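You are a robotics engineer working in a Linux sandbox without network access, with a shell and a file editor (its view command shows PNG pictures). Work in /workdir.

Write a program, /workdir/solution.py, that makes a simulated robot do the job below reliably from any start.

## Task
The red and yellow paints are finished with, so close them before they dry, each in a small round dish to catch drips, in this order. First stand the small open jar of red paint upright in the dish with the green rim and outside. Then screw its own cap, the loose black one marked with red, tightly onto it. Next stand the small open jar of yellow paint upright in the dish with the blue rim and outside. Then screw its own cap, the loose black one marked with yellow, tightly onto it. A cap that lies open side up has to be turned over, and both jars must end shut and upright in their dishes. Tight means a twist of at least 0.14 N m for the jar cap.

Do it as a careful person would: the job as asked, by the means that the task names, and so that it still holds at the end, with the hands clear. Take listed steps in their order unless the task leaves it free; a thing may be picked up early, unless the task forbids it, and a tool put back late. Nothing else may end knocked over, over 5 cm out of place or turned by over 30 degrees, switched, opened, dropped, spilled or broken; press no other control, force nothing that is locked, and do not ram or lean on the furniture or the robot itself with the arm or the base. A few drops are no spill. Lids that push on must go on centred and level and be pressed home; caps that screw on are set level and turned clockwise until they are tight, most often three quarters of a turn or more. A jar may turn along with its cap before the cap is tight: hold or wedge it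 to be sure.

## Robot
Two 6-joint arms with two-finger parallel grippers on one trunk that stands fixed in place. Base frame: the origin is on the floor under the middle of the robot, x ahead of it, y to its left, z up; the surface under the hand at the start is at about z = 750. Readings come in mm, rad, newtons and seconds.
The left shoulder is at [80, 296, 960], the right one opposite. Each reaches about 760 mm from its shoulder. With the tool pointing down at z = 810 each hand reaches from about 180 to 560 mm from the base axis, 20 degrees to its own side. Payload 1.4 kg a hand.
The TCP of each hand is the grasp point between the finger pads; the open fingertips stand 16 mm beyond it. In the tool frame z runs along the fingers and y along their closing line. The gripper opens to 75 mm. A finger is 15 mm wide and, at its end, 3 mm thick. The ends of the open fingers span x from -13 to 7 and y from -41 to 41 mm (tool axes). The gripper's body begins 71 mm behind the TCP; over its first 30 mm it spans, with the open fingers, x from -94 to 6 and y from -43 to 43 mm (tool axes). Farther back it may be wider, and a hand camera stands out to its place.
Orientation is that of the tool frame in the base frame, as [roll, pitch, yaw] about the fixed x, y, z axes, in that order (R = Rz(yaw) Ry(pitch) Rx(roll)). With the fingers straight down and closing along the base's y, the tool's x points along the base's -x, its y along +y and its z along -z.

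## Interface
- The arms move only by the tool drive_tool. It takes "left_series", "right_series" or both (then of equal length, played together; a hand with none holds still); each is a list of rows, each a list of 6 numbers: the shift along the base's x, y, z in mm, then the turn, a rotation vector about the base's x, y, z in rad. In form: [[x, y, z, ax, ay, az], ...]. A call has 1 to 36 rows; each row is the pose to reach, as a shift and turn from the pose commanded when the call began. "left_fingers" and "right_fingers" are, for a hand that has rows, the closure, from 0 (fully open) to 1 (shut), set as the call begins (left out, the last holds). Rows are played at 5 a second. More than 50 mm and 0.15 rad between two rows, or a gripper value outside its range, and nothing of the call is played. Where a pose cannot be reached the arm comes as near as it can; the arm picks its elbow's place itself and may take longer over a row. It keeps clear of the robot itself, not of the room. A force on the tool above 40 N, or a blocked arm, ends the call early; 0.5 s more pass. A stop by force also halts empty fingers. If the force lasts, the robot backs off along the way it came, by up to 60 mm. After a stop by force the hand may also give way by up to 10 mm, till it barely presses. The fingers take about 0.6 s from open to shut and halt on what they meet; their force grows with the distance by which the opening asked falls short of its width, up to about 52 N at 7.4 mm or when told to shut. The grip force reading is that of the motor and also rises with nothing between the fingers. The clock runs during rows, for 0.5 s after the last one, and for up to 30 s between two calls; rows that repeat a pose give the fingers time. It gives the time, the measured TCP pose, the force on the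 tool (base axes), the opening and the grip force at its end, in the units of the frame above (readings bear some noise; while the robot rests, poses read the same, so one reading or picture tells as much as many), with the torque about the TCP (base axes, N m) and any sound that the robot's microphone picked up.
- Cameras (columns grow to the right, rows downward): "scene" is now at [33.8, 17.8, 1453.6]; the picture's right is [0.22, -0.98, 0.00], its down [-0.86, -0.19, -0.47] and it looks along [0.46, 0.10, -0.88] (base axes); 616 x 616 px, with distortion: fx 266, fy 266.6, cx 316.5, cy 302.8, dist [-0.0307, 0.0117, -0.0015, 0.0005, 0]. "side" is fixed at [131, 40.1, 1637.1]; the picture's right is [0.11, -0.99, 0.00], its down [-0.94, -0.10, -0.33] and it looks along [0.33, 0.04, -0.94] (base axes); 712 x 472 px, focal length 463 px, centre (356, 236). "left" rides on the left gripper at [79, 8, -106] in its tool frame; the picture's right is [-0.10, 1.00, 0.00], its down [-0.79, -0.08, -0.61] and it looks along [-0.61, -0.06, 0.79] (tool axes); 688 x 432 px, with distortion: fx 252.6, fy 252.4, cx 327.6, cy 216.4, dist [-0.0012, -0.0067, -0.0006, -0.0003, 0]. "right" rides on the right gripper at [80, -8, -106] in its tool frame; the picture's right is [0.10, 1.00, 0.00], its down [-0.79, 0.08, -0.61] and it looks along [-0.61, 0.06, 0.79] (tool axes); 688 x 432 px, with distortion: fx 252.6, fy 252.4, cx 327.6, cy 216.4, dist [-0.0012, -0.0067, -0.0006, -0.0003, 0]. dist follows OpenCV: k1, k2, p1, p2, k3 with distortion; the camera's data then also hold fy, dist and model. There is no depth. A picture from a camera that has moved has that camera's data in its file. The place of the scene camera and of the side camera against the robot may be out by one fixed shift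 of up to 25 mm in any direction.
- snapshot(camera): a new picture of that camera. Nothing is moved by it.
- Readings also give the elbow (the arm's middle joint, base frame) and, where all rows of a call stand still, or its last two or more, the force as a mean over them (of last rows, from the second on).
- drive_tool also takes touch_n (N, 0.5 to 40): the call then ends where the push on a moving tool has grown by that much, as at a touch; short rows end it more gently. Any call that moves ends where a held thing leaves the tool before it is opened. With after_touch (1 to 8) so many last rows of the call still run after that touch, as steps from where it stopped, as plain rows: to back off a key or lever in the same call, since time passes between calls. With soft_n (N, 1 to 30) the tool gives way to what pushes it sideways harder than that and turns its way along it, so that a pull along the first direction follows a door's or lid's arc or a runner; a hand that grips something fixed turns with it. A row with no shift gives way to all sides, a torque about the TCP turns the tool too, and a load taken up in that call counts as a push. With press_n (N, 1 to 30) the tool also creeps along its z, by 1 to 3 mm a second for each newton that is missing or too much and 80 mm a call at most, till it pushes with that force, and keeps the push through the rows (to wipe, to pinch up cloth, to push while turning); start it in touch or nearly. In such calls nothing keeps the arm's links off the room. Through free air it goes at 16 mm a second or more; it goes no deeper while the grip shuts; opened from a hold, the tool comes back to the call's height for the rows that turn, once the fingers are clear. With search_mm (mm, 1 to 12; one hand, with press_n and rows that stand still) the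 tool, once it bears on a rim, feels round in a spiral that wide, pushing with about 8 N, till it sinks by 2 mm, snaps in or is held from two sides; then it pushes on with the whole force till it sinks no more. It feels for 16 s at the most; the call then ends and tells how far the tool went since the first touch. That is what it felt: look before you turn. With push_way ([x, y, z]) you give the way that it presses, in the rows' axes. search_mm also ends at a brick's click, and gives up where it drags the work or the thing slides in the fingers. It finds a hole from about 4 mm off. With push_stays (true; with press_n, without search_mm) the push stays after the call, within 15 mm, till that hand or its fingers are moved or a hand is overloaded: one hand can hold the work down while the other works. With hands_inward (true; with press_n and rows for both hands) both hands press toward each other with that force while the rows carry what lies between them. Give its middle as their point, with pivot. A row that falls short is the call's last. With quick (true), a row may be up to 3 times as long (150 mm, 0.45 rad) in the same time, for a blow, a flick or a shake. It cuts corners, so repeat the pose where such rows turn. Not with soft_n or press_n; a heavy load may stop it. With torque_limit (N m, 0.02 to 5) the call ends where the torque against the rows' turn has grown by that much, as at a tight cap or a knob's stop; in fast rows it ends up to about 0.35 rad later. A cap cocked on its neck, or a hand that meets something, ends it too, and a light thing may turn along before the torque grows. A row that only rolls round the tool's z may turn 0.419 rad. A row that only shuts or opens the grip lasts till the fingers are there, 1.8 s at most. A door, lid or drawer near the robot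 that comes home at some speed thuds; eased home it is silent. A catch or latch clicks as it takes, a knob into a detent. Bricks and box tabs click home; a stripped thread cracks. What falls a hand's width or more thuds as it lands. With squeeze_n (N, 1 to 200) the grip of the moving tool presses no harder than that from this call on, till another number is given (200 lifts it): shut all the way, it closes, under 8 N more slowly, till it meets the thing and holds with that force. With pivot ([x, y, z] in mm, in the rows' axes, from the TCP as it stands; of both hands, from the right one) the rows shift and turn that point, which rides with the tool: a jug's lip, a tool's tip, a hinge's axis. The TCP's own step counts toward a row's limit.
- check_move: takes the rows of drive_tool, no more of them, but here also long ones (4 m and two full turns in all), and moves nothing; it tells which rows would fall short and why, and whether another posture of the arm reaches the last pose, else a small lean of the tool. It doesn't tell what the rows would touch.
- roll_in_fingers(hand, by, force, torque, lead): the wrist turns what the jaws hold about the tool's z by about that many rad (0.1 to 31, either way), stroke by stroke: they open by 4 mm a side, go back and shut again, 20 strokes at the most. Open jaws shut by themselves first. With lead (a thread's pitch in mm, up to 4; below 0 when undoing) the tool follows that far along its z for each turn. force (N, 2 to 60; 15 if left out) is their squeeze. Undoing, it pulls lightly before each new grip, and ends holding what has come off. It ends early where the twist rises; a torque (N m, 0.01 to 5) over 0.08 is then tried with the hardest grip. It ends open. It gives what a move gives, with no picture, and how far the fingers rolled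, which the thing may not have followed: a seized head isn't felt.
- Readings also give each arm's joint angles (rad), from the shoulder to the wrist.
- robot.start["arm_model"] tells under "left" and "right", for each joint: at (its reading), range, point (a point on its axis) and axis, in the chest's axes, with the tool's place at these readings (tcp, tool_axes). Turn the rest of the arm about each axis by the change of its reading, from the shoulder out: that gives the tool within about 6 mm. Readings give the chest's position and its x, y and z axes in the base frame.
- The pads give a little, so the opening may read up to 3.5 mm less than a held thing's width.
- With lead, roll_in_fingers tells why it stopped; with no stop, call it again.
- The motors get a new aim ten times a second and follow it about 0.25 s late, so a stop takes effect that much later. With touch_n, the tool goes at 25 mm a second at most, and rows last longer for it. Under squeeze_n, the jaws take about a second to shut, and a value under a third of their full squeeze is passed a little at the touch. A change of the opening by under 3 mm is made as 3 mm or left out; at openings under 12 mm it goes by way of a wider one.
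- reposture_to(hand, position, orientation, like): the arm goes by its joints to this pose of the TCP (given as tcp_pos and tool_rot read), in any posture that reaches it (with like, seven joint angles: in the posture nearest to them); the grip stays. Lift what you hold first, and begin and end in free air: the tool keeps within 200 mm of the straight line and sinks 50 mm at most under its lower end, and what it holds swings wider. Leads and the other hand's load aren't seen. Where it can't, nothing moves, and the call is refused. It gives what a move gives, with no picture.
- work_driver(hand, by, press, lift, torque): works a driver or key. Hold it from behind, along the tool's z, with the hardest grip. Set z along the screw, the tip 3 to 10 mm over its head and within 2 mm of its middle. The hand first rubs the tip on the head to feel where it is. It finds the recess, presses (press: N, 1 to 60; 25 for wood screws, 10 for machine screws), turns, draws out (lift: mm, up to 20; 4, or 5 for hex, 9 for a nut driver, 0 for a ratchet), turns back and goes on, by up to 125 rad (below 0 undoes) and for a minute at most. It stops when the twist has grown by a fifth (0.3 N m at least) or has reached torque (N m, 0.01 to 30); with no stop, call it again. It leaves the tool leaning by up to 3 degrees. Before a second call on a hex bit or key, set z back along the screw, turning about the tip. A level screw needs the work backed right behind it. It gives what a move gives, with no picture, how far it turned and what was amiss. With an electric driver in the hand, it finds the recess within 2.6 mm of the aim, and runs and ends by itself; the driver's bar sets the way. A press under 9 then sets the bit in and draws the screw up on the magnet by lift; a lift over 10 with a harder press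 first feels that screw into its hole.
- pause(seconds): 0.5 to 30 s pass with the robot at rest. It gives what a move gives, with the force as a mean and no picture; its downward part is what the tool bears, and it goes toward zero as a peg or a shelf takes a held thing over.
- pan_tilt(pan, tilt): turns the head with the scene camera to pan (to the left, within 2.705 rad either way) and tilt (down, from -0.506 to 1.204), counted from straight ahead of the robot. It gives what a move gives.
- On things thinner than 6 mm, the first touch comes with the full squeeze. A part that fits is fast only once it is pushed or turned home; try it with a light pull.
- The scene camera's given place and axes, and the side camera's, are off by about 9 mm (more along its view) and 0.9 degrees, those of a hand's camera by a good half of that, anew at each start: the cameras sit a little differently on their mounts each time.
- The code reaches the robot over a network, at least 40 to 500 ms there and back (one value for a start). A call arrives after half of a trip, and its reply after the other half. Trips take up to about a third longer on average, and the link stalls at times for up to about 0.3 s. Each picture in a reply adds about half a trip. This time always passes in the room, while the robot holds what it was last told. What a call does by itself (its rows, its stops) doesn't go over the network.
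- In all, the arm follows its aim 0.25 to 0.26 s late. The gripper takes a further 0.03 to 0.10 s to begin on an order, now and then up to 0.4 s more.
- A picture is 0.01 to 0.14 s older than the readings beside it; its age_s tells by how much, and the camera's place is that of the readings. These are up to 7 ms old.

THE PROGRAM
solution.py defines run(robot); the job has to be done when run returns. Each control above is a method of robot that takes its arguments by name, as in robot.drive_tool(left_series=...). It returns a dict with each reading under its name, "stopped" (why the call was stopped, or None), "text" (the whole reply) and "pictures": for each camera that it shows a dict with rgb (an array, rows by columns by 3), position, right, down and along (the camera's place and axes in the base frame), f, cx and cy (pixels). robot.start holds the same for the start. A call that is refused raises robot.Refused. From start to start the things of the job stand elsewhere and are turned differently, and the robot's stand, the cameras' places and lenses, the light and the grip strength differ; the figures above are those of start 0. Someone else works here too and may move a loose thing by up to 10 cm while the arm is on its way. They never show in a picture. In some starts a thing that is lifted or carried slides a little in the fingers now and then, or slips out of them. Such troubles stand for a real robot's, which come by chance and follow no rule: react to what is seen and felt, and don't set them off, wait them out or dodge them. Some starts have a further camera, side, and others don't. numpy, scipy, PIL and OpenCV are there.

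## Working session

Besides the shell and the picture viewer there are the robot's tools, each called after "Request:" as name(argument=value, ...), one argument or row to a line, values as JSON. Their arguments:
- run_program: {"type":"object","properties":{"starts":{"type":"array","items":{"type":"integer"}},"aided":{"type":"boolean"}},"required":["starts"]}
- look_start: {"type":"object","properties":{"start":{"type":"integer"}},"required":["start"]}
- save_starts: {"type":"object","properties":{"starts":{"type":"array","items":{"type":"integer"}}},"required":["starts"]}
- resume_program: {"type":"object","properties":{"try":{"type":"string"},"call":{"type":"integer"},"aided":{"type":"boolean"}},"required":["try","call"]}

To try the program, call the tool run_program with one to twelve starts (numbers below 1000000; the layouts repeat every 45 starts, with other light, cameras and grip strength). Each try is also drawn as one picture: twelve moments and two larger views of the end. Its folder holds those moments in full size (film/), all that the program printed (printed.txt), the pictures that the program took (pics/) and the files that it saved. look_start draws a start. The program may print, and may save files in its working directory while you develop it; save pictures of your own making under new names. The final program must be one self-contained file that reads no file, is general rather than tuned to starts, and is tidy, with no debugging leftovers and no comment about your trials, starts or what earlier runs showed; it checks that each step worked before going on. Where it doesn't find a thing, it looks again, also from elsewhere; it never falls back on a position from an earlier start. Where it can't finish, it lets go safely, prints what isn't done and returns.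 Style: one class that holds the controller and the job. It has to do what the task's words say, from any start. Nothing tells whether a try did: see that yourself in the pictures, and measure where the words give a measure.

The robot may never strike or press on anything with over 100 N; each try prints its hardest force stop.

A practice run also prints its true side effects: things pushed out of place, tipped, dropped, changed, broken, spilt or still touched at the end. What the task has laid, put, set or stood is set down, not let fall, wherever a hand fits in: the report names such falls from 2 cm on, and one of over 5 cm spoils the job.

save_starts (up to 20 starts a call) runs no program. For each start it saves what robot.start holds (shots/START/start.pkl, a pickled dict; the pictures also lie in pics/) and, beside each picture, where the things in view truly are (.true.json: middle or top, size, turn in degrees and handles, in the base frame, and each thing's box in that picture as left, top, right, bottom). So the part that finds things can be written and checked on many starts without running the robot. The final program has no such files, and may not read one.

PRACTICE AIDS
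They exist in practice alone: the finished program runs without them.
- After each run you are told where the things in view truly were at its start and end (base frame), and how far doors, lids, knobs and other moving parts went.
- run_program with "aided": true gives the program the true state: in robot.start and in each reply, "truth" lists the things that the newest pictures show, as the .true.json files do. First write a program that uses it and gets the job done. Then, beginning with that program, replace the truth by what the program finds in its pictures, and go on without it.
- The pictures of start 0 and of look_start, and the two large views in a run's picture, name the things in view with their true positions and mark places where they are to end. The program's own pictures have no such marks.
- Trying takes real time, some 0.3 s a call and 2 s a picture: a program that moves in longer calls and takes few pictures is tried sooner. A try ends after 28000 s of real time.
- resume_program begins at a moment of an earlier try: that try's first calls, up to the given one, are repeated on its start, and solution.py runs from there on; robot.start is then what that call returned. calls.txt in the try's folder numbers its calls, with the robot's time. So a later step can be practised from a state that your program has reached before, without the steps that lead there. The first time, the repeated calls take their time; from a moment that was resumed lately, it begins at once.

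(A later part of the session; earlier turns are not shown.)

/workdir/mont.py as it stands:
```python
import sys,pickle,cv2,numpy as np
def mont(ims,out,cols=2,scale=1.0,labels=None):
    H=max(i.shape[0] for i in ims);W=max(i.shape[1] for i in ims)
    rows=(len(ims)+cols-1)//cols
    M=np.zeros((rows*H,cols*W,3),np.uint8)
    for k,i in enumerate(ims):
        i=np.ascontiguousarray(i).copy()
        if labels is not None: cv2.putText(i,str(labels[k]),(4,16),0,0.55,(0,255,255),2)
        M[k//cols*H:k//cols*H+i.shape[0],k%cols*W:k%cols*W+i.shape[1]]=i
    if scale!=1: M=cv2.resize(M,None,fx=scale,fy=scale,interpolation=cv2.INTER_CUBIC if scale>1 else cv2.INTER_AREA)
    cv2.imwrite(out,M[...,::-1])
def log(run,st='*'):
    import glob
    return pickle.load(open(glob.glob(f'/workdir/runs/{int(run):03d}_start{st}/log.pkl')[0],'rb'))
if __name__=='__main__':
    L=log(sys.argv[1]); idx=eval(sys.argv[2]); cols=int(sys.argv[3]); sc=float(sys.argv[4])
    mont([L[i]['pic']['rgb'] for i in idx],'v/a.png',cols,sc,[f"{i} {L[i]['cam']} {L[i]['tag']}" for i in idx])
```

View /workdir/v/b.png

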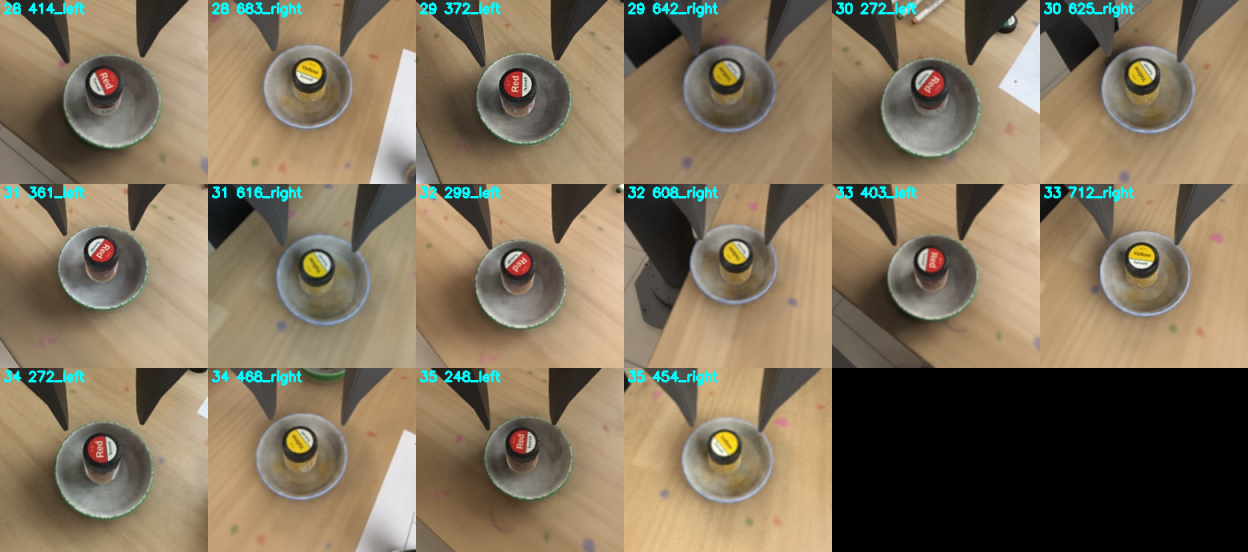

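View /workdir/v/a.png

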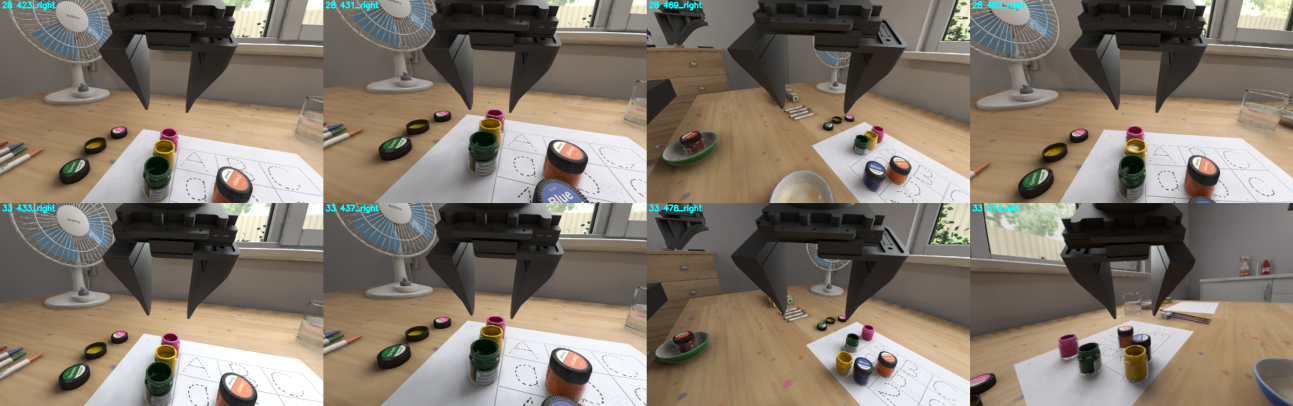

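```bash
cd /workdir && cmp solution.py final_b.py && echo same && wc solution.py && ls && cat endv.py
```

```text
same
 1446  9158 74817 solution.py
__pycache__
ba.py
ba0.pkl
ba10.pkl
base.py
blob.py
blob2.py
blob_.py
cr.py
e1.py
e2.py
e3.py
e4.py
e5.py
e6.py
ed.py
endv.py
feas.py
feas2.py
feas3.py
fin.sh
final_a.py
final_b.py
fing.py
fitk.py
fk2.py
fm.py
ho.py
jr.py
js.py
kin.py
l2.sh
l3.sh
lab.py
lay.py
lg.sh
main.py
mk.sh
mont.py
off1.py
ortho.py
ov.py
pics
pj.py
pk.py
pl.py
pl2.py
pl3.py
py
rect.py
reg.py
rows.pkl
runs
shots
sides.pkl
solution.py
spots.py
src
src_053
src_old
start0
stub.py
t1.py
t10.py
t11.py
t12.py
t13.py
t14.py
t15.py
t16.py
t17.py
t18.py
t19.py
t2.py
t20.py
t21.py
t22.py
t23.py
t3.py
t4.py
t5.py
t6.py
t7.py
t8.py
t9.py
tips.py
tot.py
v
vd.py
x.py
# the program's last near views of both closed jars, for each start of a run
import sys,glob,numpy as np
from PIL import Image
from mont import mont
ims=[];L=[]
for d in sorted(glob.glob(f'runs/{int(sys.argv[1]):03d}_start*'),key=lambda d:int(d.split('start')[1])):
    for hand in ('left','right'):
        F=sorted(glob.glob(f'{d}/pics/*_{hand}.png'),key=lambda f:int(f.split('/')[-1].split('_')[0]))
        calls=[int(f.split('/')[-1].split('_')[0]) for f in F]
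        # the last picture of the longest run of pictures of this hand alone
        other=[int(f.split('/')[-1].split('_')[0]) for f in glob.glob(f'{d}/pics/*.png') if hand not in f.split('/')[-1]]
        groups={}
        for f,c in zip(F,calls): groups.setdefault(sum(o<c for o in other),[]).append(f)
        g=max(groups.values(),key=len);f=g[min(len(g)-1,int(sys.argv[2]) if len(sys.argv)>2 else 999)]
        ims.append(np.array(Image.open(f).convert('RGB'))[::-1,::-1][170:400,230:490].copy());L.append(d.split('start')[1]+' '+f.split('/')[-1][:-4])
mont(ims,'v/a.png',6,0.8,L)
```

Request:
run_program(
  starts=[36,37,38,39,40,41,42,43,44],
)

```text
start 36: the program ran to its end; ended at 963 s after 486 calls; force stops 0; side effects: none; picture: runs/062_start36/film.png
truly, at the start (base frame, mm): 
truly, at the end (base frame, mm): paint jar middle [335.0, -27.0, 776.0], turned 130.0 degrees; mixing dish middle [338.0, -25.0, 765.0], turned 173.0 degrees; paint jar middle [361.0, -165.0, 776.0], turned -1.0 degrees; mixing dish middle [364.0, -167.0, 765.0], turned -158.0 degrees; number block middle [449.0, 354.0, 767.0], turned -95.0 degrees; jar cap middle [361.0, -165.0, 791.0], turned 137.0 degrees; number block middle [445.0, 292.0, 767.0], turned -78.0 degrees; number block middle [449.0, 230.0, 767.0], turned -93.0 degrees; fine brush middle [501.0, -435.0, 759.0], turned 0.0 degrees; round brush middle [501.0, -413.0, 760.0], turned 0.0 degrees; letter block middle [510.0, 360.0, 767.0], turned -83.0 degrees; thick brush middle [501.0, -457.0, 761.0], turned 0.0 degrees; letter block middle [514.0, 298.0, 767.0], turned -99.0 degrees; jar cap middle [469.0, -176.0, 783.0], turned -55.0 degrees; brush rest middle [545.0, -435.0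, 758.0], turned -90.0 degrees; paint jar middle [469.0, -176.0, 768.0], turned -55.0 degrees
The red paint stands tightly shut in the green dish.
The yellow paint stands tightly shut in the blue dish.

start 37: the program ran to its end; ended at 1075 s after 487 calls; force stops 0; side effects: none; picture: runs/062_start37/film.png
truly, at the start (base frame, mm): 
truly, at the end (base frame, mm): paint jar middle [442.0, 96.0, 776.0], turned 31.0 degrees; mixing dish middle [448.0, 93.0, 765.0], turned -106.0 degrees; paint jar middle [439.0, -89.0, 776.0], turned 1.0 degrees; mixing dish middle [444.0, -92.0, 765.0], turned -16.0 degrees; number block middle [545.0, 392.0, 767.0], turned -78.0 degrees; number block middle [549.0, 454.0, 767.0], turned -95.0 degrees; number block middle [549.0, 330.0, 767.0], turned -93.0 degrees; jar cap middle [439.0, -89.0, 791.0], turned -5.0 degrees; jar cap middle [442.0, 96.0, 791.0], turned 42.0 degrees; fine brush middle [601.0, -335.0, 759.0], turned 0.0 degrees; thick brush middle [601.0, -357.0, 761.0], turned 0.0 degrees; round brush middle [601.0, -313.0, 760.0], turned 0.0 degrees; crayon middle [580.0, 255.0, 754.0], turned 3.0 degrees
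Setback: the left arm stopped in row 10 (left hand): the held thing left the tool; the commanded pose is now the measured one.
The red paint stands tightly shut in the green dish.
The yellow paint stands tightly shut in the blue dish.

start 38: the program ran to its end; ended at 878 s after 566 calls; force stops 0; side effects: none; picture: runs/062_start38/film.png
truly, at the start (base frame, mm): 
truly, at the end (base frame, mm): paint jar middle [403.0, -13.0, 776.0], turned -127.0 degrees; mixing dish middle [407.0, -15.0, 765.0], turned 17.0 degrees; paint jar middle [253.0, -221.0, 776.0], turned 69.0 degrees; mixing dish middle [259.0, -222.0, 765.0], turned 168.0 degrees; jar cap middle [253.0, -221.0, 791.0], turned 139.0 degrees; number block middle [499.0, 354.0, 767.0], turned -95.0 degrees; number block middle [495.0, 292.0, 767.0], turned -78.0 degrees; fine brush middle [551.0, -435.0, 759.0], turned 0.0 degrees; round brush middle [551.0, -413.0, 760.0], turned 0.0 degrees; thick brush middle [551.0, -457.0, 761.0], turned 0.0 degrees; number block middle [499.0, 230.0, 767.0], turned -93.0 degrees; jar cap middle [519.0, -176.0, 783.0], turned -55.0 degrees; paint jar middle [519.0, -176.0, 768.0], turned -55.0 degrees; letter block middle [560.0, 360.0, 767.0], turned -83.0 degrees; brush rest middle [595.0, -435.0, 758.0], turned -90.0 degrees; letter block middle [564.0, 298.0, 767.0], turned -99.0 degrees
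The red paint stands tightly shut in the green dish.
The yellow paint stands tightly shut in the blue dish.

start 39: the program ran to its end; ended at 811 s after 588 calls; force stops 0; side effects: none; picture: runs/062_start39/film.png
truly, at the start (base frame, mm): 
truly, at the end (base frame, mm): paint jar middle [315.0, 144.0, 776.0], turned -80.0 degrees; mixing dish middle [316.0, 140.0, 765.0], turned 172.0 degrees; paint jar middle [336.0, -165.0, 776.0], turned -32.0 degrees; mixing dish middle [340.0, -165.0, 765.0], turned -42.0 degrees; jar cap middle [336.0, -165.0, 791.0], turned -12.0 degrees; jar cap middle [315.0, 144.0, 791.0], turned 32.0 degrees; number block middle [549.0, 404.0, 767.0], turned -95.0 degrees; number block middle [545.0, 342.0, 767.0], turned -78.0 degrees; number block middle [549.0, 280.0, 767.0], turned -93.0 degrees; fine brush middle [601.0, -385.0, 759.0], turned 0.0 degrees; round brush middle [601.0, -363.0, 760.0], turned 0.0 degrees; thick brush middle [601.0, -407.0, 761.0], turned 0.0 degrees; letter block middle [610.0, 410.0, 767.0], turned -83.0 degrees; letter block middle [614.0, 348.0, 767.0], turned -99.0 degrees
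The red paint stands tightly shut in the green dish.
The yellow paint stands tightly shut in the blue dish.

start 40: the program ran to its end; ended at 925 s after 729 calls; force stops 0; side effects: none; picture: runs/062_start40/film.png
truly, at the start (base frame, mm): 
truly, at the end (base frame, mm): paint jar middle [240.0, 133.0, 776.0], turned 38.0 degrees; mixing dish middle [239.0, 133.0, 765.0], turned -95.0 degrees; paint jar middle [246.0, -87.0, 776.0], turned 86.0 degrees; mixing dish middle [248.0, -90.0, 765.0], turned 53.0 degrees; number block middle [449.0, 404.0, 767.0], turned -95.0 degrees; number block middle [445.0, 342.0, 767.0], turned -78.0 degrees; jar cap middle [240.0, 133.0, 791.0], turned 16.0 degrees; number block middle [449.0, 280.0, 767.0], turned -93.0 degrees; letter block middle [510.0, 410.0, 767.0], turned -83.0 degrees; letter block middle [514.0, 348.0, 767.0], turned -99.0 degrees; fine brush middle [501.0, -385.0, 759.0], turned 0.0 degrees; round brush middle [501.0, -363.0, 760.0], turned 0.0 degrees; jar cap middle [246.0, -87.0, 791.0], turned -159.0 degrees; thick brush middle [501.0, -407.0, 761.0], turned 0.0 degrees; letter block middle [510.0, 286.0, 767.0], turned -86.0 degrees; crayon middle [480.0, 205.0, 754.0], turned 3.0 degrees
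The red paint stands tightly shut in the green dish.
The yellow paint stands tightly shut in the blue dish.

start 41: the program ran to its end; ended at 860 s after 698 calls; force stops 0; side effects: none; picture: runs/062_start41/film.png
truly, at the start (base frame, mm): 
truly, at the end (base frame, mm): paint jar middle [302.0, 119.0, 776.0], turned 89.0 degrees; mixing dish middle [296.0, 117.0, 765.0], turned -48.0 degrees; paint jar middle [227.0, -96.0, 776.0], turned 10.0 degrees; mixing dish middle [227.0, -92.0, 765.0], turned -180.0 degrees; number block middle [499.0, 404.0, 767.0], turned -95.0 degrees; number block middle [495.0, 342.0, 767.0], turned -78.0 degrees; jar cap middle [302.0, 119.0, 791.0], turned -180.0 degrees; jar cap middle [227.0, -96.0, 791.0], turned 10.0 degrees; number block middle [499.0, 280.0, 767.0], turned -93.0 degrees; letter block middle [560.0, 410.0, 767.0], turned -83.0 degrees; letter block middle [564.0, 348.0, 767.0], turned -99.0 degrees; fine brush middle [551.0, -385.0, 759.0], turned 0.0 degrees; round brush middle [551.0, -363.0, 760.0], turned 0.0 degrees; thick brush middle [551.0, -407.0, 761.0], turned 0.0 degrees; letter block middle [560.0, 286.0, 767.0], turned -86.0 degrees; crayon middle [530.0, 205.0, 754.0], turned 3.0 degrees
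The red paint stands tightly shut in the green dish.
The yellow paint stands tightly shut in the blue dish.

start 42: the program ran to its end; ended at 853 s after 668 calls; force stops 0; side effects: none; picture: runs/062_start42/film.png
truly, at the start (base frame, mm): 
truly, at the end (base frame, mm): paint jar middle [274.0, 116.0, 776.0], turned -92.0 degrees; mixing dish middle [278.0, 110.0, 765.0], turned -138.0 degrees; paint jar middle [243.0, -168.0, 776.0], turned 101.0 degrees; mixing dish middle [244.0, -169.0, 765.0], turned 178.0 degrees; jar cap middle [243.0, -168.0, 791.0], turned 174.0 degrees; jar cap middle [274.0, 116.0, 791.0], turned 21.0 degrees; number block middle [499.0, 404.0, 767.0], turned -95.0 degrees; number block middle [495.0, 342.0, 767.0], turned -78.0 degrees; number block middle [499.0, 280.0, 767.0], turned -93.0 degrees; fine brush middle [551.0, -385.0, 759.0], turned 0.0 degrees; round brush middle [551.0, -363.0, 760.0], turned 0.0 degrees; thick brush middle [551.0, -407.0, 761.0], turned 0.0 degrees; letter block middle [560.0, 410.0, 767.0], turned -83.0 degrees; letter block middle [564.0, 348.0, 767.0], turned -99.0 degrees; letter block middle [560.0, 286.0, 767.0], turned -86.0 degrees; brush rest middle [595.0, -385.0, 758.0], turned -90.0 degrees
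The red paint stands tightly shut in the green dish.
The yellow paint stands tightly shut in the blue dish.

start 43: the program ran to its end; ended at 949 s after 528 calls; force stops 0; side effects: none; picture: runs/062_start43/film.png
truly, at the start (base frame, mm): 
truly, at the end (base frame, mm): paint jar middle [303.0, 163.0, 776.0], turned 46.0 degrees; mixing dish middle [304.0, 160.0, 765.0], turned 121.0 degrees; paint jar middle [322.0, -64.0, 776.0], turned 8.0 degrees; mixing dish middle [327.0, -65.0, 765.0], turned -17.0 degrees; jar cap middle [303.0, 163.0, 791.0], turned 40.0 degrees; number block middle [495.0, 392.0, 767.0], turned -78.0 degrees; number block middle [499.0, 454.0, 767.0], turned -95.0 degrees; number block middle [499.0, 330.0, 767.0], turned -93.0 degrees; letter block middle [564.0, 398.0, 767.0], turned -99.0 degrees; letter block middle [560.0, 460.0, 767.0], turned -83.0 degrees; letter block middle [560.0, 336.0, 767.0], turned -86.0 degrees; crayon middle [530.0, 255.0, 754.0], turned 3.0 degrees; jar cap middle [322.0, -64.0, 791.0], turned 3.0 degrees; fine brush middle [551.0, -335.0, 759.0], turned 0.0 degrees; thick brush middle [551.0, -357.0, 761.0], turned 0.0 degrees; crayon middle [536.0, 231.0, 754.0], turned -4.0 degrees
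The red paint stands tightly shut in the green dish.
The yellow paint stands tightly shut in the blue dish.

start 44: the program ran to its end; ended at 794 s after 653 calls; force stops 0; side effects: none; picture: runs/062_start44/film.png
truly, at the start (base frame, mm): 
truly, at the end (base frame, mm): paint jar middle [306.0, 185.0, 776.0], turned -17.0 degrees; mixing dish middle [302.0, 182.0, 765.0], turned -92.0 degrees; paint jar middle [277.0, -92.0, 776.0], turned -81.0 degrees; mixing dish middle [282.0, -90.0, 765.0], turned 28.0 degrees; jar cap middle [306.0, 185.0, 791.0], turned 37.0 degrees; number block middle [495.0, 392.0, 767.0], turned -78.0 degrees; number block middle [499.0, 454.0, 767.0], turned -95.0 degrees; number block middle [499.0, 330.0, 767.0], turned -93.0 degrees; jar cap middle [277.0, -92.0, 791.0], turned 162.0 degrees; letter block middle [564.0, 398.0, 767.0], turned -99.0 degrees; letter block middle [560.0, 336.0, 767.0], turned -86.0 degrees; letter block middle [560.0, 460.0, 767.0], turned -83.0 degrees; crayon middle [530.0, 255.0, 754.0], turned 3.0 degrees; crayon middle [536.0, 231.0, 754.0], turned -4.0 degrees; fine brush middle [551.0, -335.0, 759.0], turned 0.0 degrees; thick brush middle [551.0, -357.0, 761.0], turned 0.0 degrees
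The red paint stands tightly shut in the green dish.
The yellow paint stands tightly shut in the blue dish.
```

```bash
cd /workdir && cmp solution.py final_b.py && echo same && ./py endv.py 62 && ls runs/062_start36 runs/062_start36/film && cat runs/062_start37/printed.txt
```

```text
same
runs/062_start36:
calls.txt
film
film.png
pics
printed.txt
solution.py

runs/062_start36/film:
00_0s.png
01_20s.png
02_65s.png
03_117s.png
04_167s.png
05_213s.png
06_305s.png
07_387s.png
08_537s.png
09_667s.png
10_872s.png
11_963s.png
Setback: the left arm stopped in row 10 (left hand): the held thing left the tool; the commanded pose is now the measured one.
The red paint stands tightly shut in the green dish.
The yellow paint stands tightly shut in the blue dish.
```

View /workdir/v/a.png

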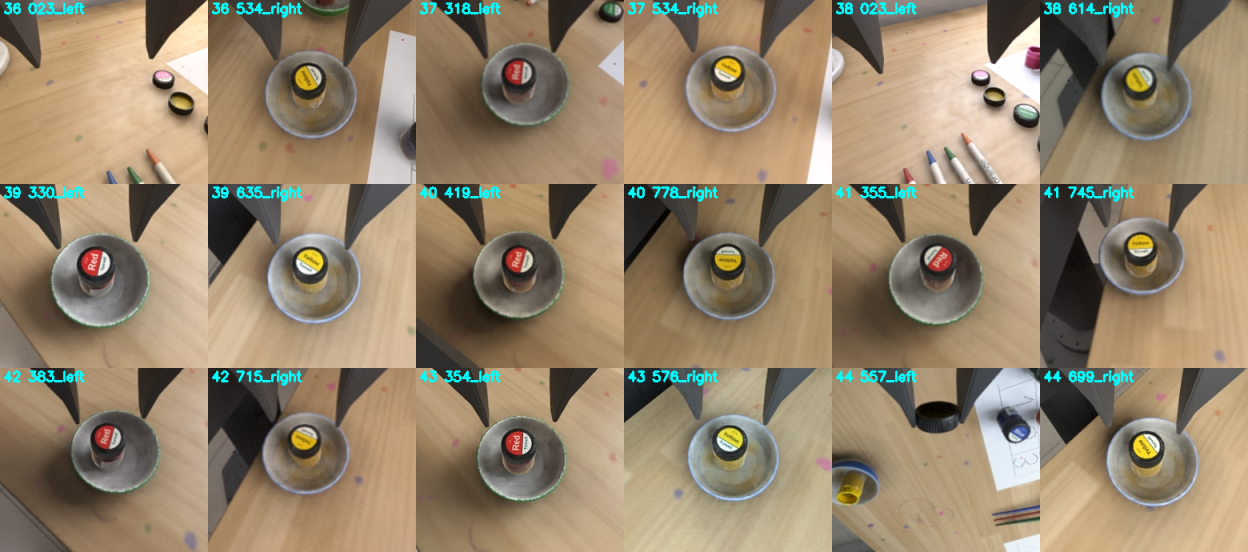

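View /workdir/runs/062_start36/film.png

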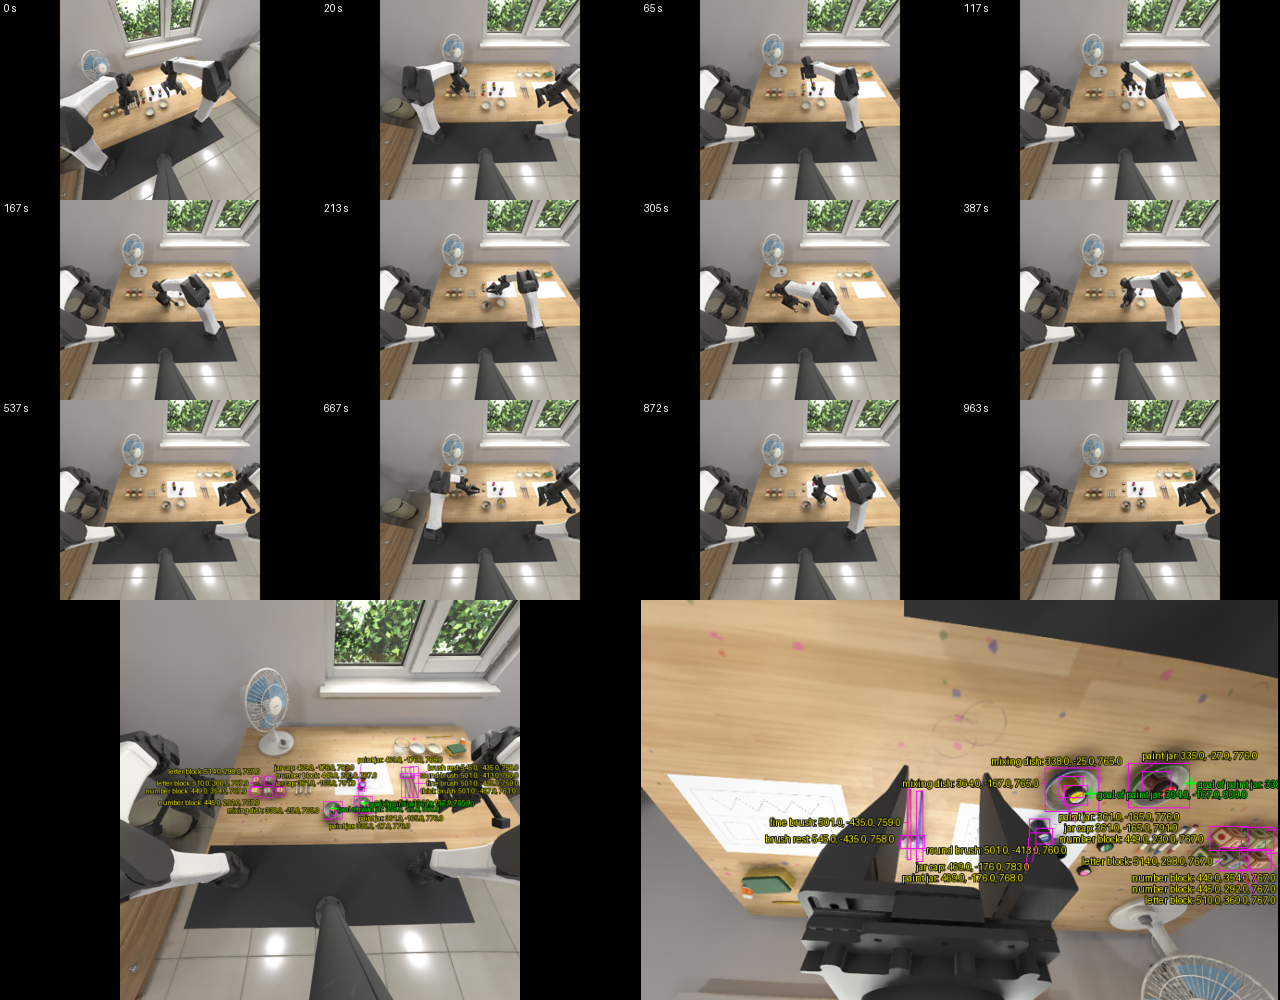

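View /workdir/runs/062_start38/film.png

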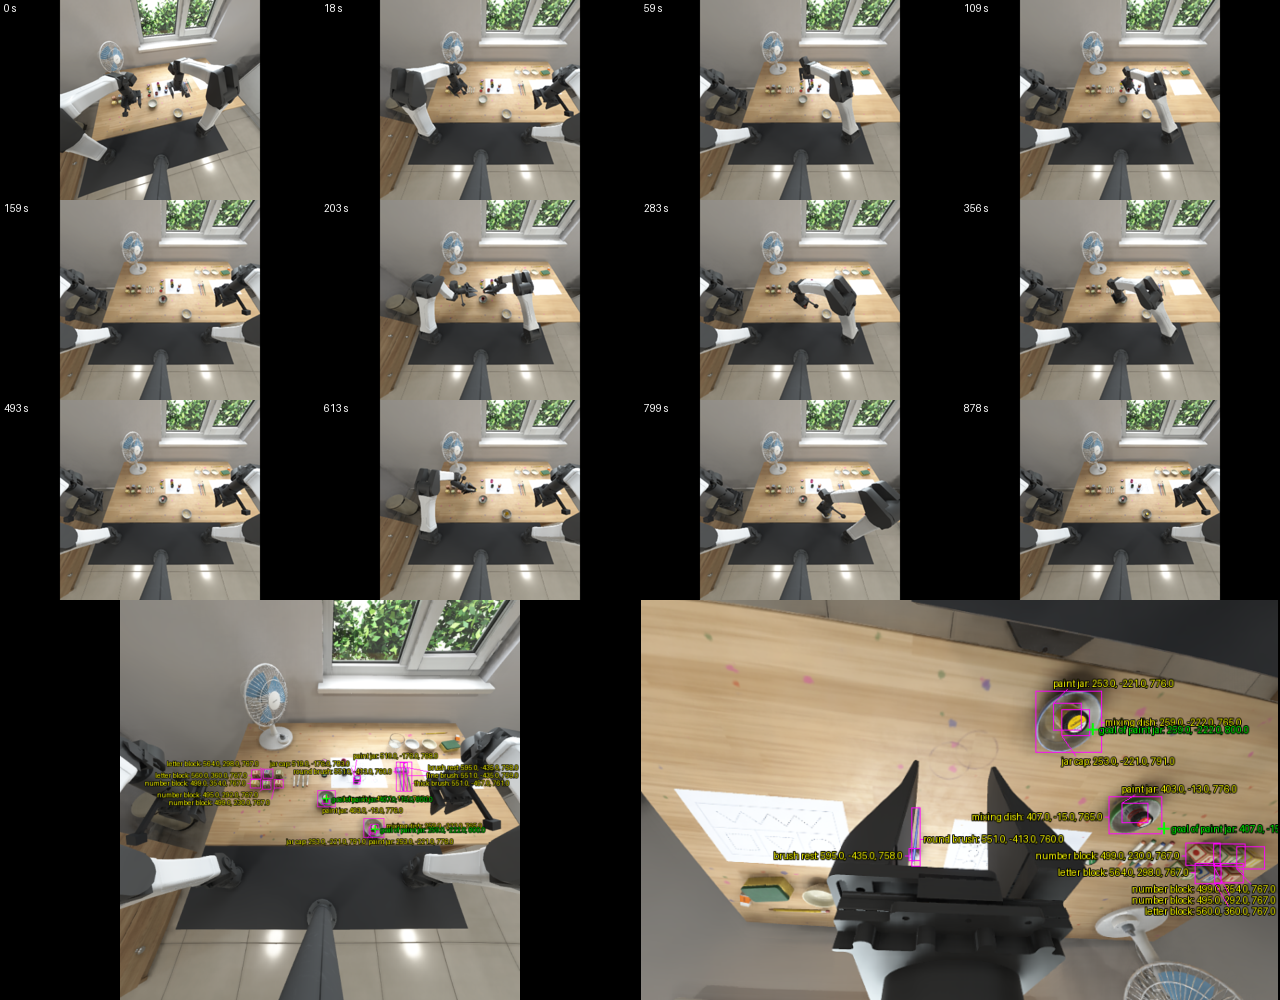

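```bash
cd /workdir && for s in 36 38 44; do echo == $s; ls runs/062_start$s/pics/*.png | xargs -n1 basename | sort -n | tr '\n' ' '; echo; done; echo; grep -n -i -E "held thing|left the tool" runs/062_start37/calls.txt | head; head -5 runs/062_start37/calls.txt | cut -c1-300;  ls runs/062_start37/pics/*.png | xargs -n1 basename | sort -n | tr '\n' ' '
```

```text
== 36
000_left.png 000_right.png 000_scene.png 000_side.png 008_scene.png 010_left.png 013_left.png 016_left.png 018_left.png 021_left.png 023_left.png 027_right.png 030_right.png 033_right.png 035_right.png 038_right.png 040_right.png 059_right.png 063_right.png 070_right.png 094_right.png 108_right.png 112_right.png 128_right.png 133_left.png 137_left.png 139_left.png 150_left.png 166_left.png 171_right.png 173_right.png 177_right.png 181_right.png 186_right.png 193_right.png 199_right.png 205_right.png 211_right.png 216_right.png 225_right.png 230_right.png 235_right.png 238_right.png 243_right.png 248_right.png 257_right.png 262_right.png 266_right.png 271_right.png 277_right.png 282_right.png 284_right.png 336_right.png 342_right.png 347_right.png 369_right.png 374_left.png 377_left.png 388_left.png 393_right.png 395_right.png 397_right.png 408_right.png 420_right.png 422_right.png 427_right.png 432_right.png 436_right.png 442_right.png 449_right.png 454_right.png 463_right.png 470_right.png 475_right.png 480_right.png 485_right.png 490_right.png 496_right.png 500_right.png 504_right.png 509_right.png 513_right.png 518_right.png 522_right.png 527_right.png 532_right.png 534_right.png 
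== 38
000_left.png 000_right.png 000_scene.png 000_side.png 008_scene.png 010_left.png 013_left.png 016_left.png 018_left.png 021_left.png 023_left.png 027_right.png 030_right.png 033_right.png 035_right.png 038_right.png 040_right.png 048_right.png 050_right.png 059_right.png 085_right.png 091_right.png 093_right.png 106_right.png 111_left.png 113_left.png 115_left.png 127_left.png 142_left.png 147_right.png 149_right.png 154_right.png 159_right.png 164_right.png 170_right.png 176_right.png 179_right.png 186_right.png 192_right.png 198_right.png 205_right.png 209_right.png 219_right.png 224_right.png 228_right.png 238_right.png 243_right.png 248_right.png 252_right.png 257_right.png 263_right.png 265_right.png 354_right.png 357_right.png 392_right.png 412_right.png 463_left.png 465_left.png 476_left.png 480_right.png 482_right.png 484_right.png 495_right.png 508_right.png 510_right.png 513_right.png 517_right.png 521_right.png 524_right.png 531_right.png 536_right.png 542_right.png 548_right.png 554_right.png 560_right.png 566_right.png 570_right.png 574_right.png 579_right.png 583_right.png 590_right.png 595_right.png 600_right.png 603_right.png 607_right.png 612_right.png 614_right.png 
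== 44
000_left.png 000_right.png 000_scene.png 000_side.png 007_scene.png 009_left.png 012_left.png 015_left.png 017_left.png 020_left.png 022_left.png 026_right.png 029_right.png 032_right.png 034_right.png 037_right.png 039_right.png 155_left.png 160_left.png 171_left.png 192_left.png 216_left.png 219_left.png 229_left.png 234_right.png 236_right.png 238_right.png 250_right.png 268_right.png 272_left.png 275_left.png 279_left.png 283_left.png 292_left.png 298_left.png 304_left.png 310_left.png 316_left.png 321_left.png 324_left.png 330_left.png 334_left.png 340_left.png 344_left.png 348_left.png 352_left.png 356_left.png 360_left.png 363_left.png 368_left.png 373_left.png 375_left.png 442_left.png 447_left.png 455_left.png 476_left.png 542_left.png 545_left.png 557_left.png 562_right.png 564_right.png 566_right.png 577_right.png 590_right.png 592_right.png 594_right.png 597_right.png 601_right.png 610_right.png 617_right.png 622_right.png 626_right.png 632_right.png 638_right.png 644_right.png 650_right.png 654_right.png 659_right.png 665_right.png 669_right.png 673_right.png 678_right.png 682_right.png 686_right.png 692_right.png 697_right.png 699_right.png 

1 3.3 s drive_tool
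2 4.8 s drive_tool
3 8.5 s drive_tool
4 9.9 s drive_tool
5 11.2 s pan_tilt
000_left.png 000_right.png 000_scene.png 000_side.png 007_scene.png 009_left.png 012_left.png 015_left.png 017_left.png 020_left.png 022_left.png 026_right.png 029_right.png 032_right.png 034_right.png 037_right.png 039_right.png 047_left.png 049_left.png 069_scene.png 071_left.png 073_left.png 076_left.png 079_left.png 081_left.png 083_left.png 087_right.png 089_right.png 092_right.png 094_right.png 096_right.png 099_right.png 105_right.png 108_right.png 113_right.png 139_right.png 144_left.png 147_left.png 158_left.png 163_right.png 165_right.png 167_right.png 177_right.png 190_right.png 195_left.png 197_left.png 202_left.png 210_left.png 219_left.png 225_left.png 232_left.png 237_left.png 240_left.png 247_left.png 252_left.png 258_left.png 264_left.png 268_left.png 272_left.png 277_left.png 282_left.png 287_left.png 291_left.png 295_left.png 305_left.png 310_left.png 315_left.png 318_left.png 325_right.png 327_right.png 335_right.png 355_right.png 360_left.png 363_left.png 371_left.png 376_right.png 378_right.png 380_right.png 391_right.png 406_right.png 408_right.png 411_right.png 415_right.png 420_right.png 432_right.png 442_right.png 445_right.png 451_right.png 456_right.png 462_right.png 468_right.png 473_right.png 476_right.png 481_right.png 486_right.png 490_right.png 495_right.png 499_right.png 506_right.png 511_right.png 516_right.png 522_right.png 527_right.png 532_right.png 534_right.png 
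```

```bash
cd /workdir && cat > t24.py <<'E'
import numpy as np
from PIL import Image
from mont import mont
F=[(36,'282_right'),(36,'284_right'),(38,'263_right'),(38,'265_right'),(44,'373_left'),(44,'375_left')]
ims=[np.array(Image.open(f'runs/062_start{s}/pics/{n}.png').convert('RGB'))[::-1,::-1][170:400,230:490].copy() for s,n in F]
mont(ims,'v/b.png',6,0.8,[f'{s} {n}' for s,n in F])
F=[(37,'047_left'),(37,'049_left'),(37,'076_left'),(37,'079_left'),(37,'105_right'),(37,'108_right')]
ims=[np.array(Image.open(f'runs/062_start{s}/pics/{n}.png').convert('RGB'))[::-1,::-1].copy() for s,n in F]
mont(ims,'v/c.png',2,0.9,[f'{s} {n}' for s,n in F])
E
./py t24.py; sed -n 40,75p runs/062_start37/calls.txt | tr '\n' ';'
```

```text
40 114.5 s drive_tool;41 115.8 s drive_tool;42 117.2 s drive_tool;43 119.8 s drive_tool;44 122.2 s drive_tool;45 123.1 s reposture_to;46 124.3 s drive_tool;47 126.0 s drive_tool;48 128.6 s drive_tool;49 134.6 s drive_tool;50 136.1 s drive_tool;51 137.6 s drive_tool;52 138.9 s drive_tool;53 140.2 s pan_tilt;54 140.4 s snapshot;55 143.8 s drive_tool;56 144.1 s snapshot;57 147.7 s drive_tool;58 147.9 s snapshot;59 154.1 s drive_tool;60 154.4 s snapshot;61 157.6 s drive_tool;62 157.9 s snapshot;63 162.2 s drive_tool;64 162.4 s snapshot;65 165.4 s drive_tool;66 165.8 s snapshot;67 170.8 s drive_tool;68 174.1 s drive_tool;69 174.4 s snapshot;70 178.0 s drive_tool;71 178.3 s snapshot;72 184.5 s drive_tool;73 184.8 s snapshot;74 188.1 s drive_tool;75 188.3 s snapshot;
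```

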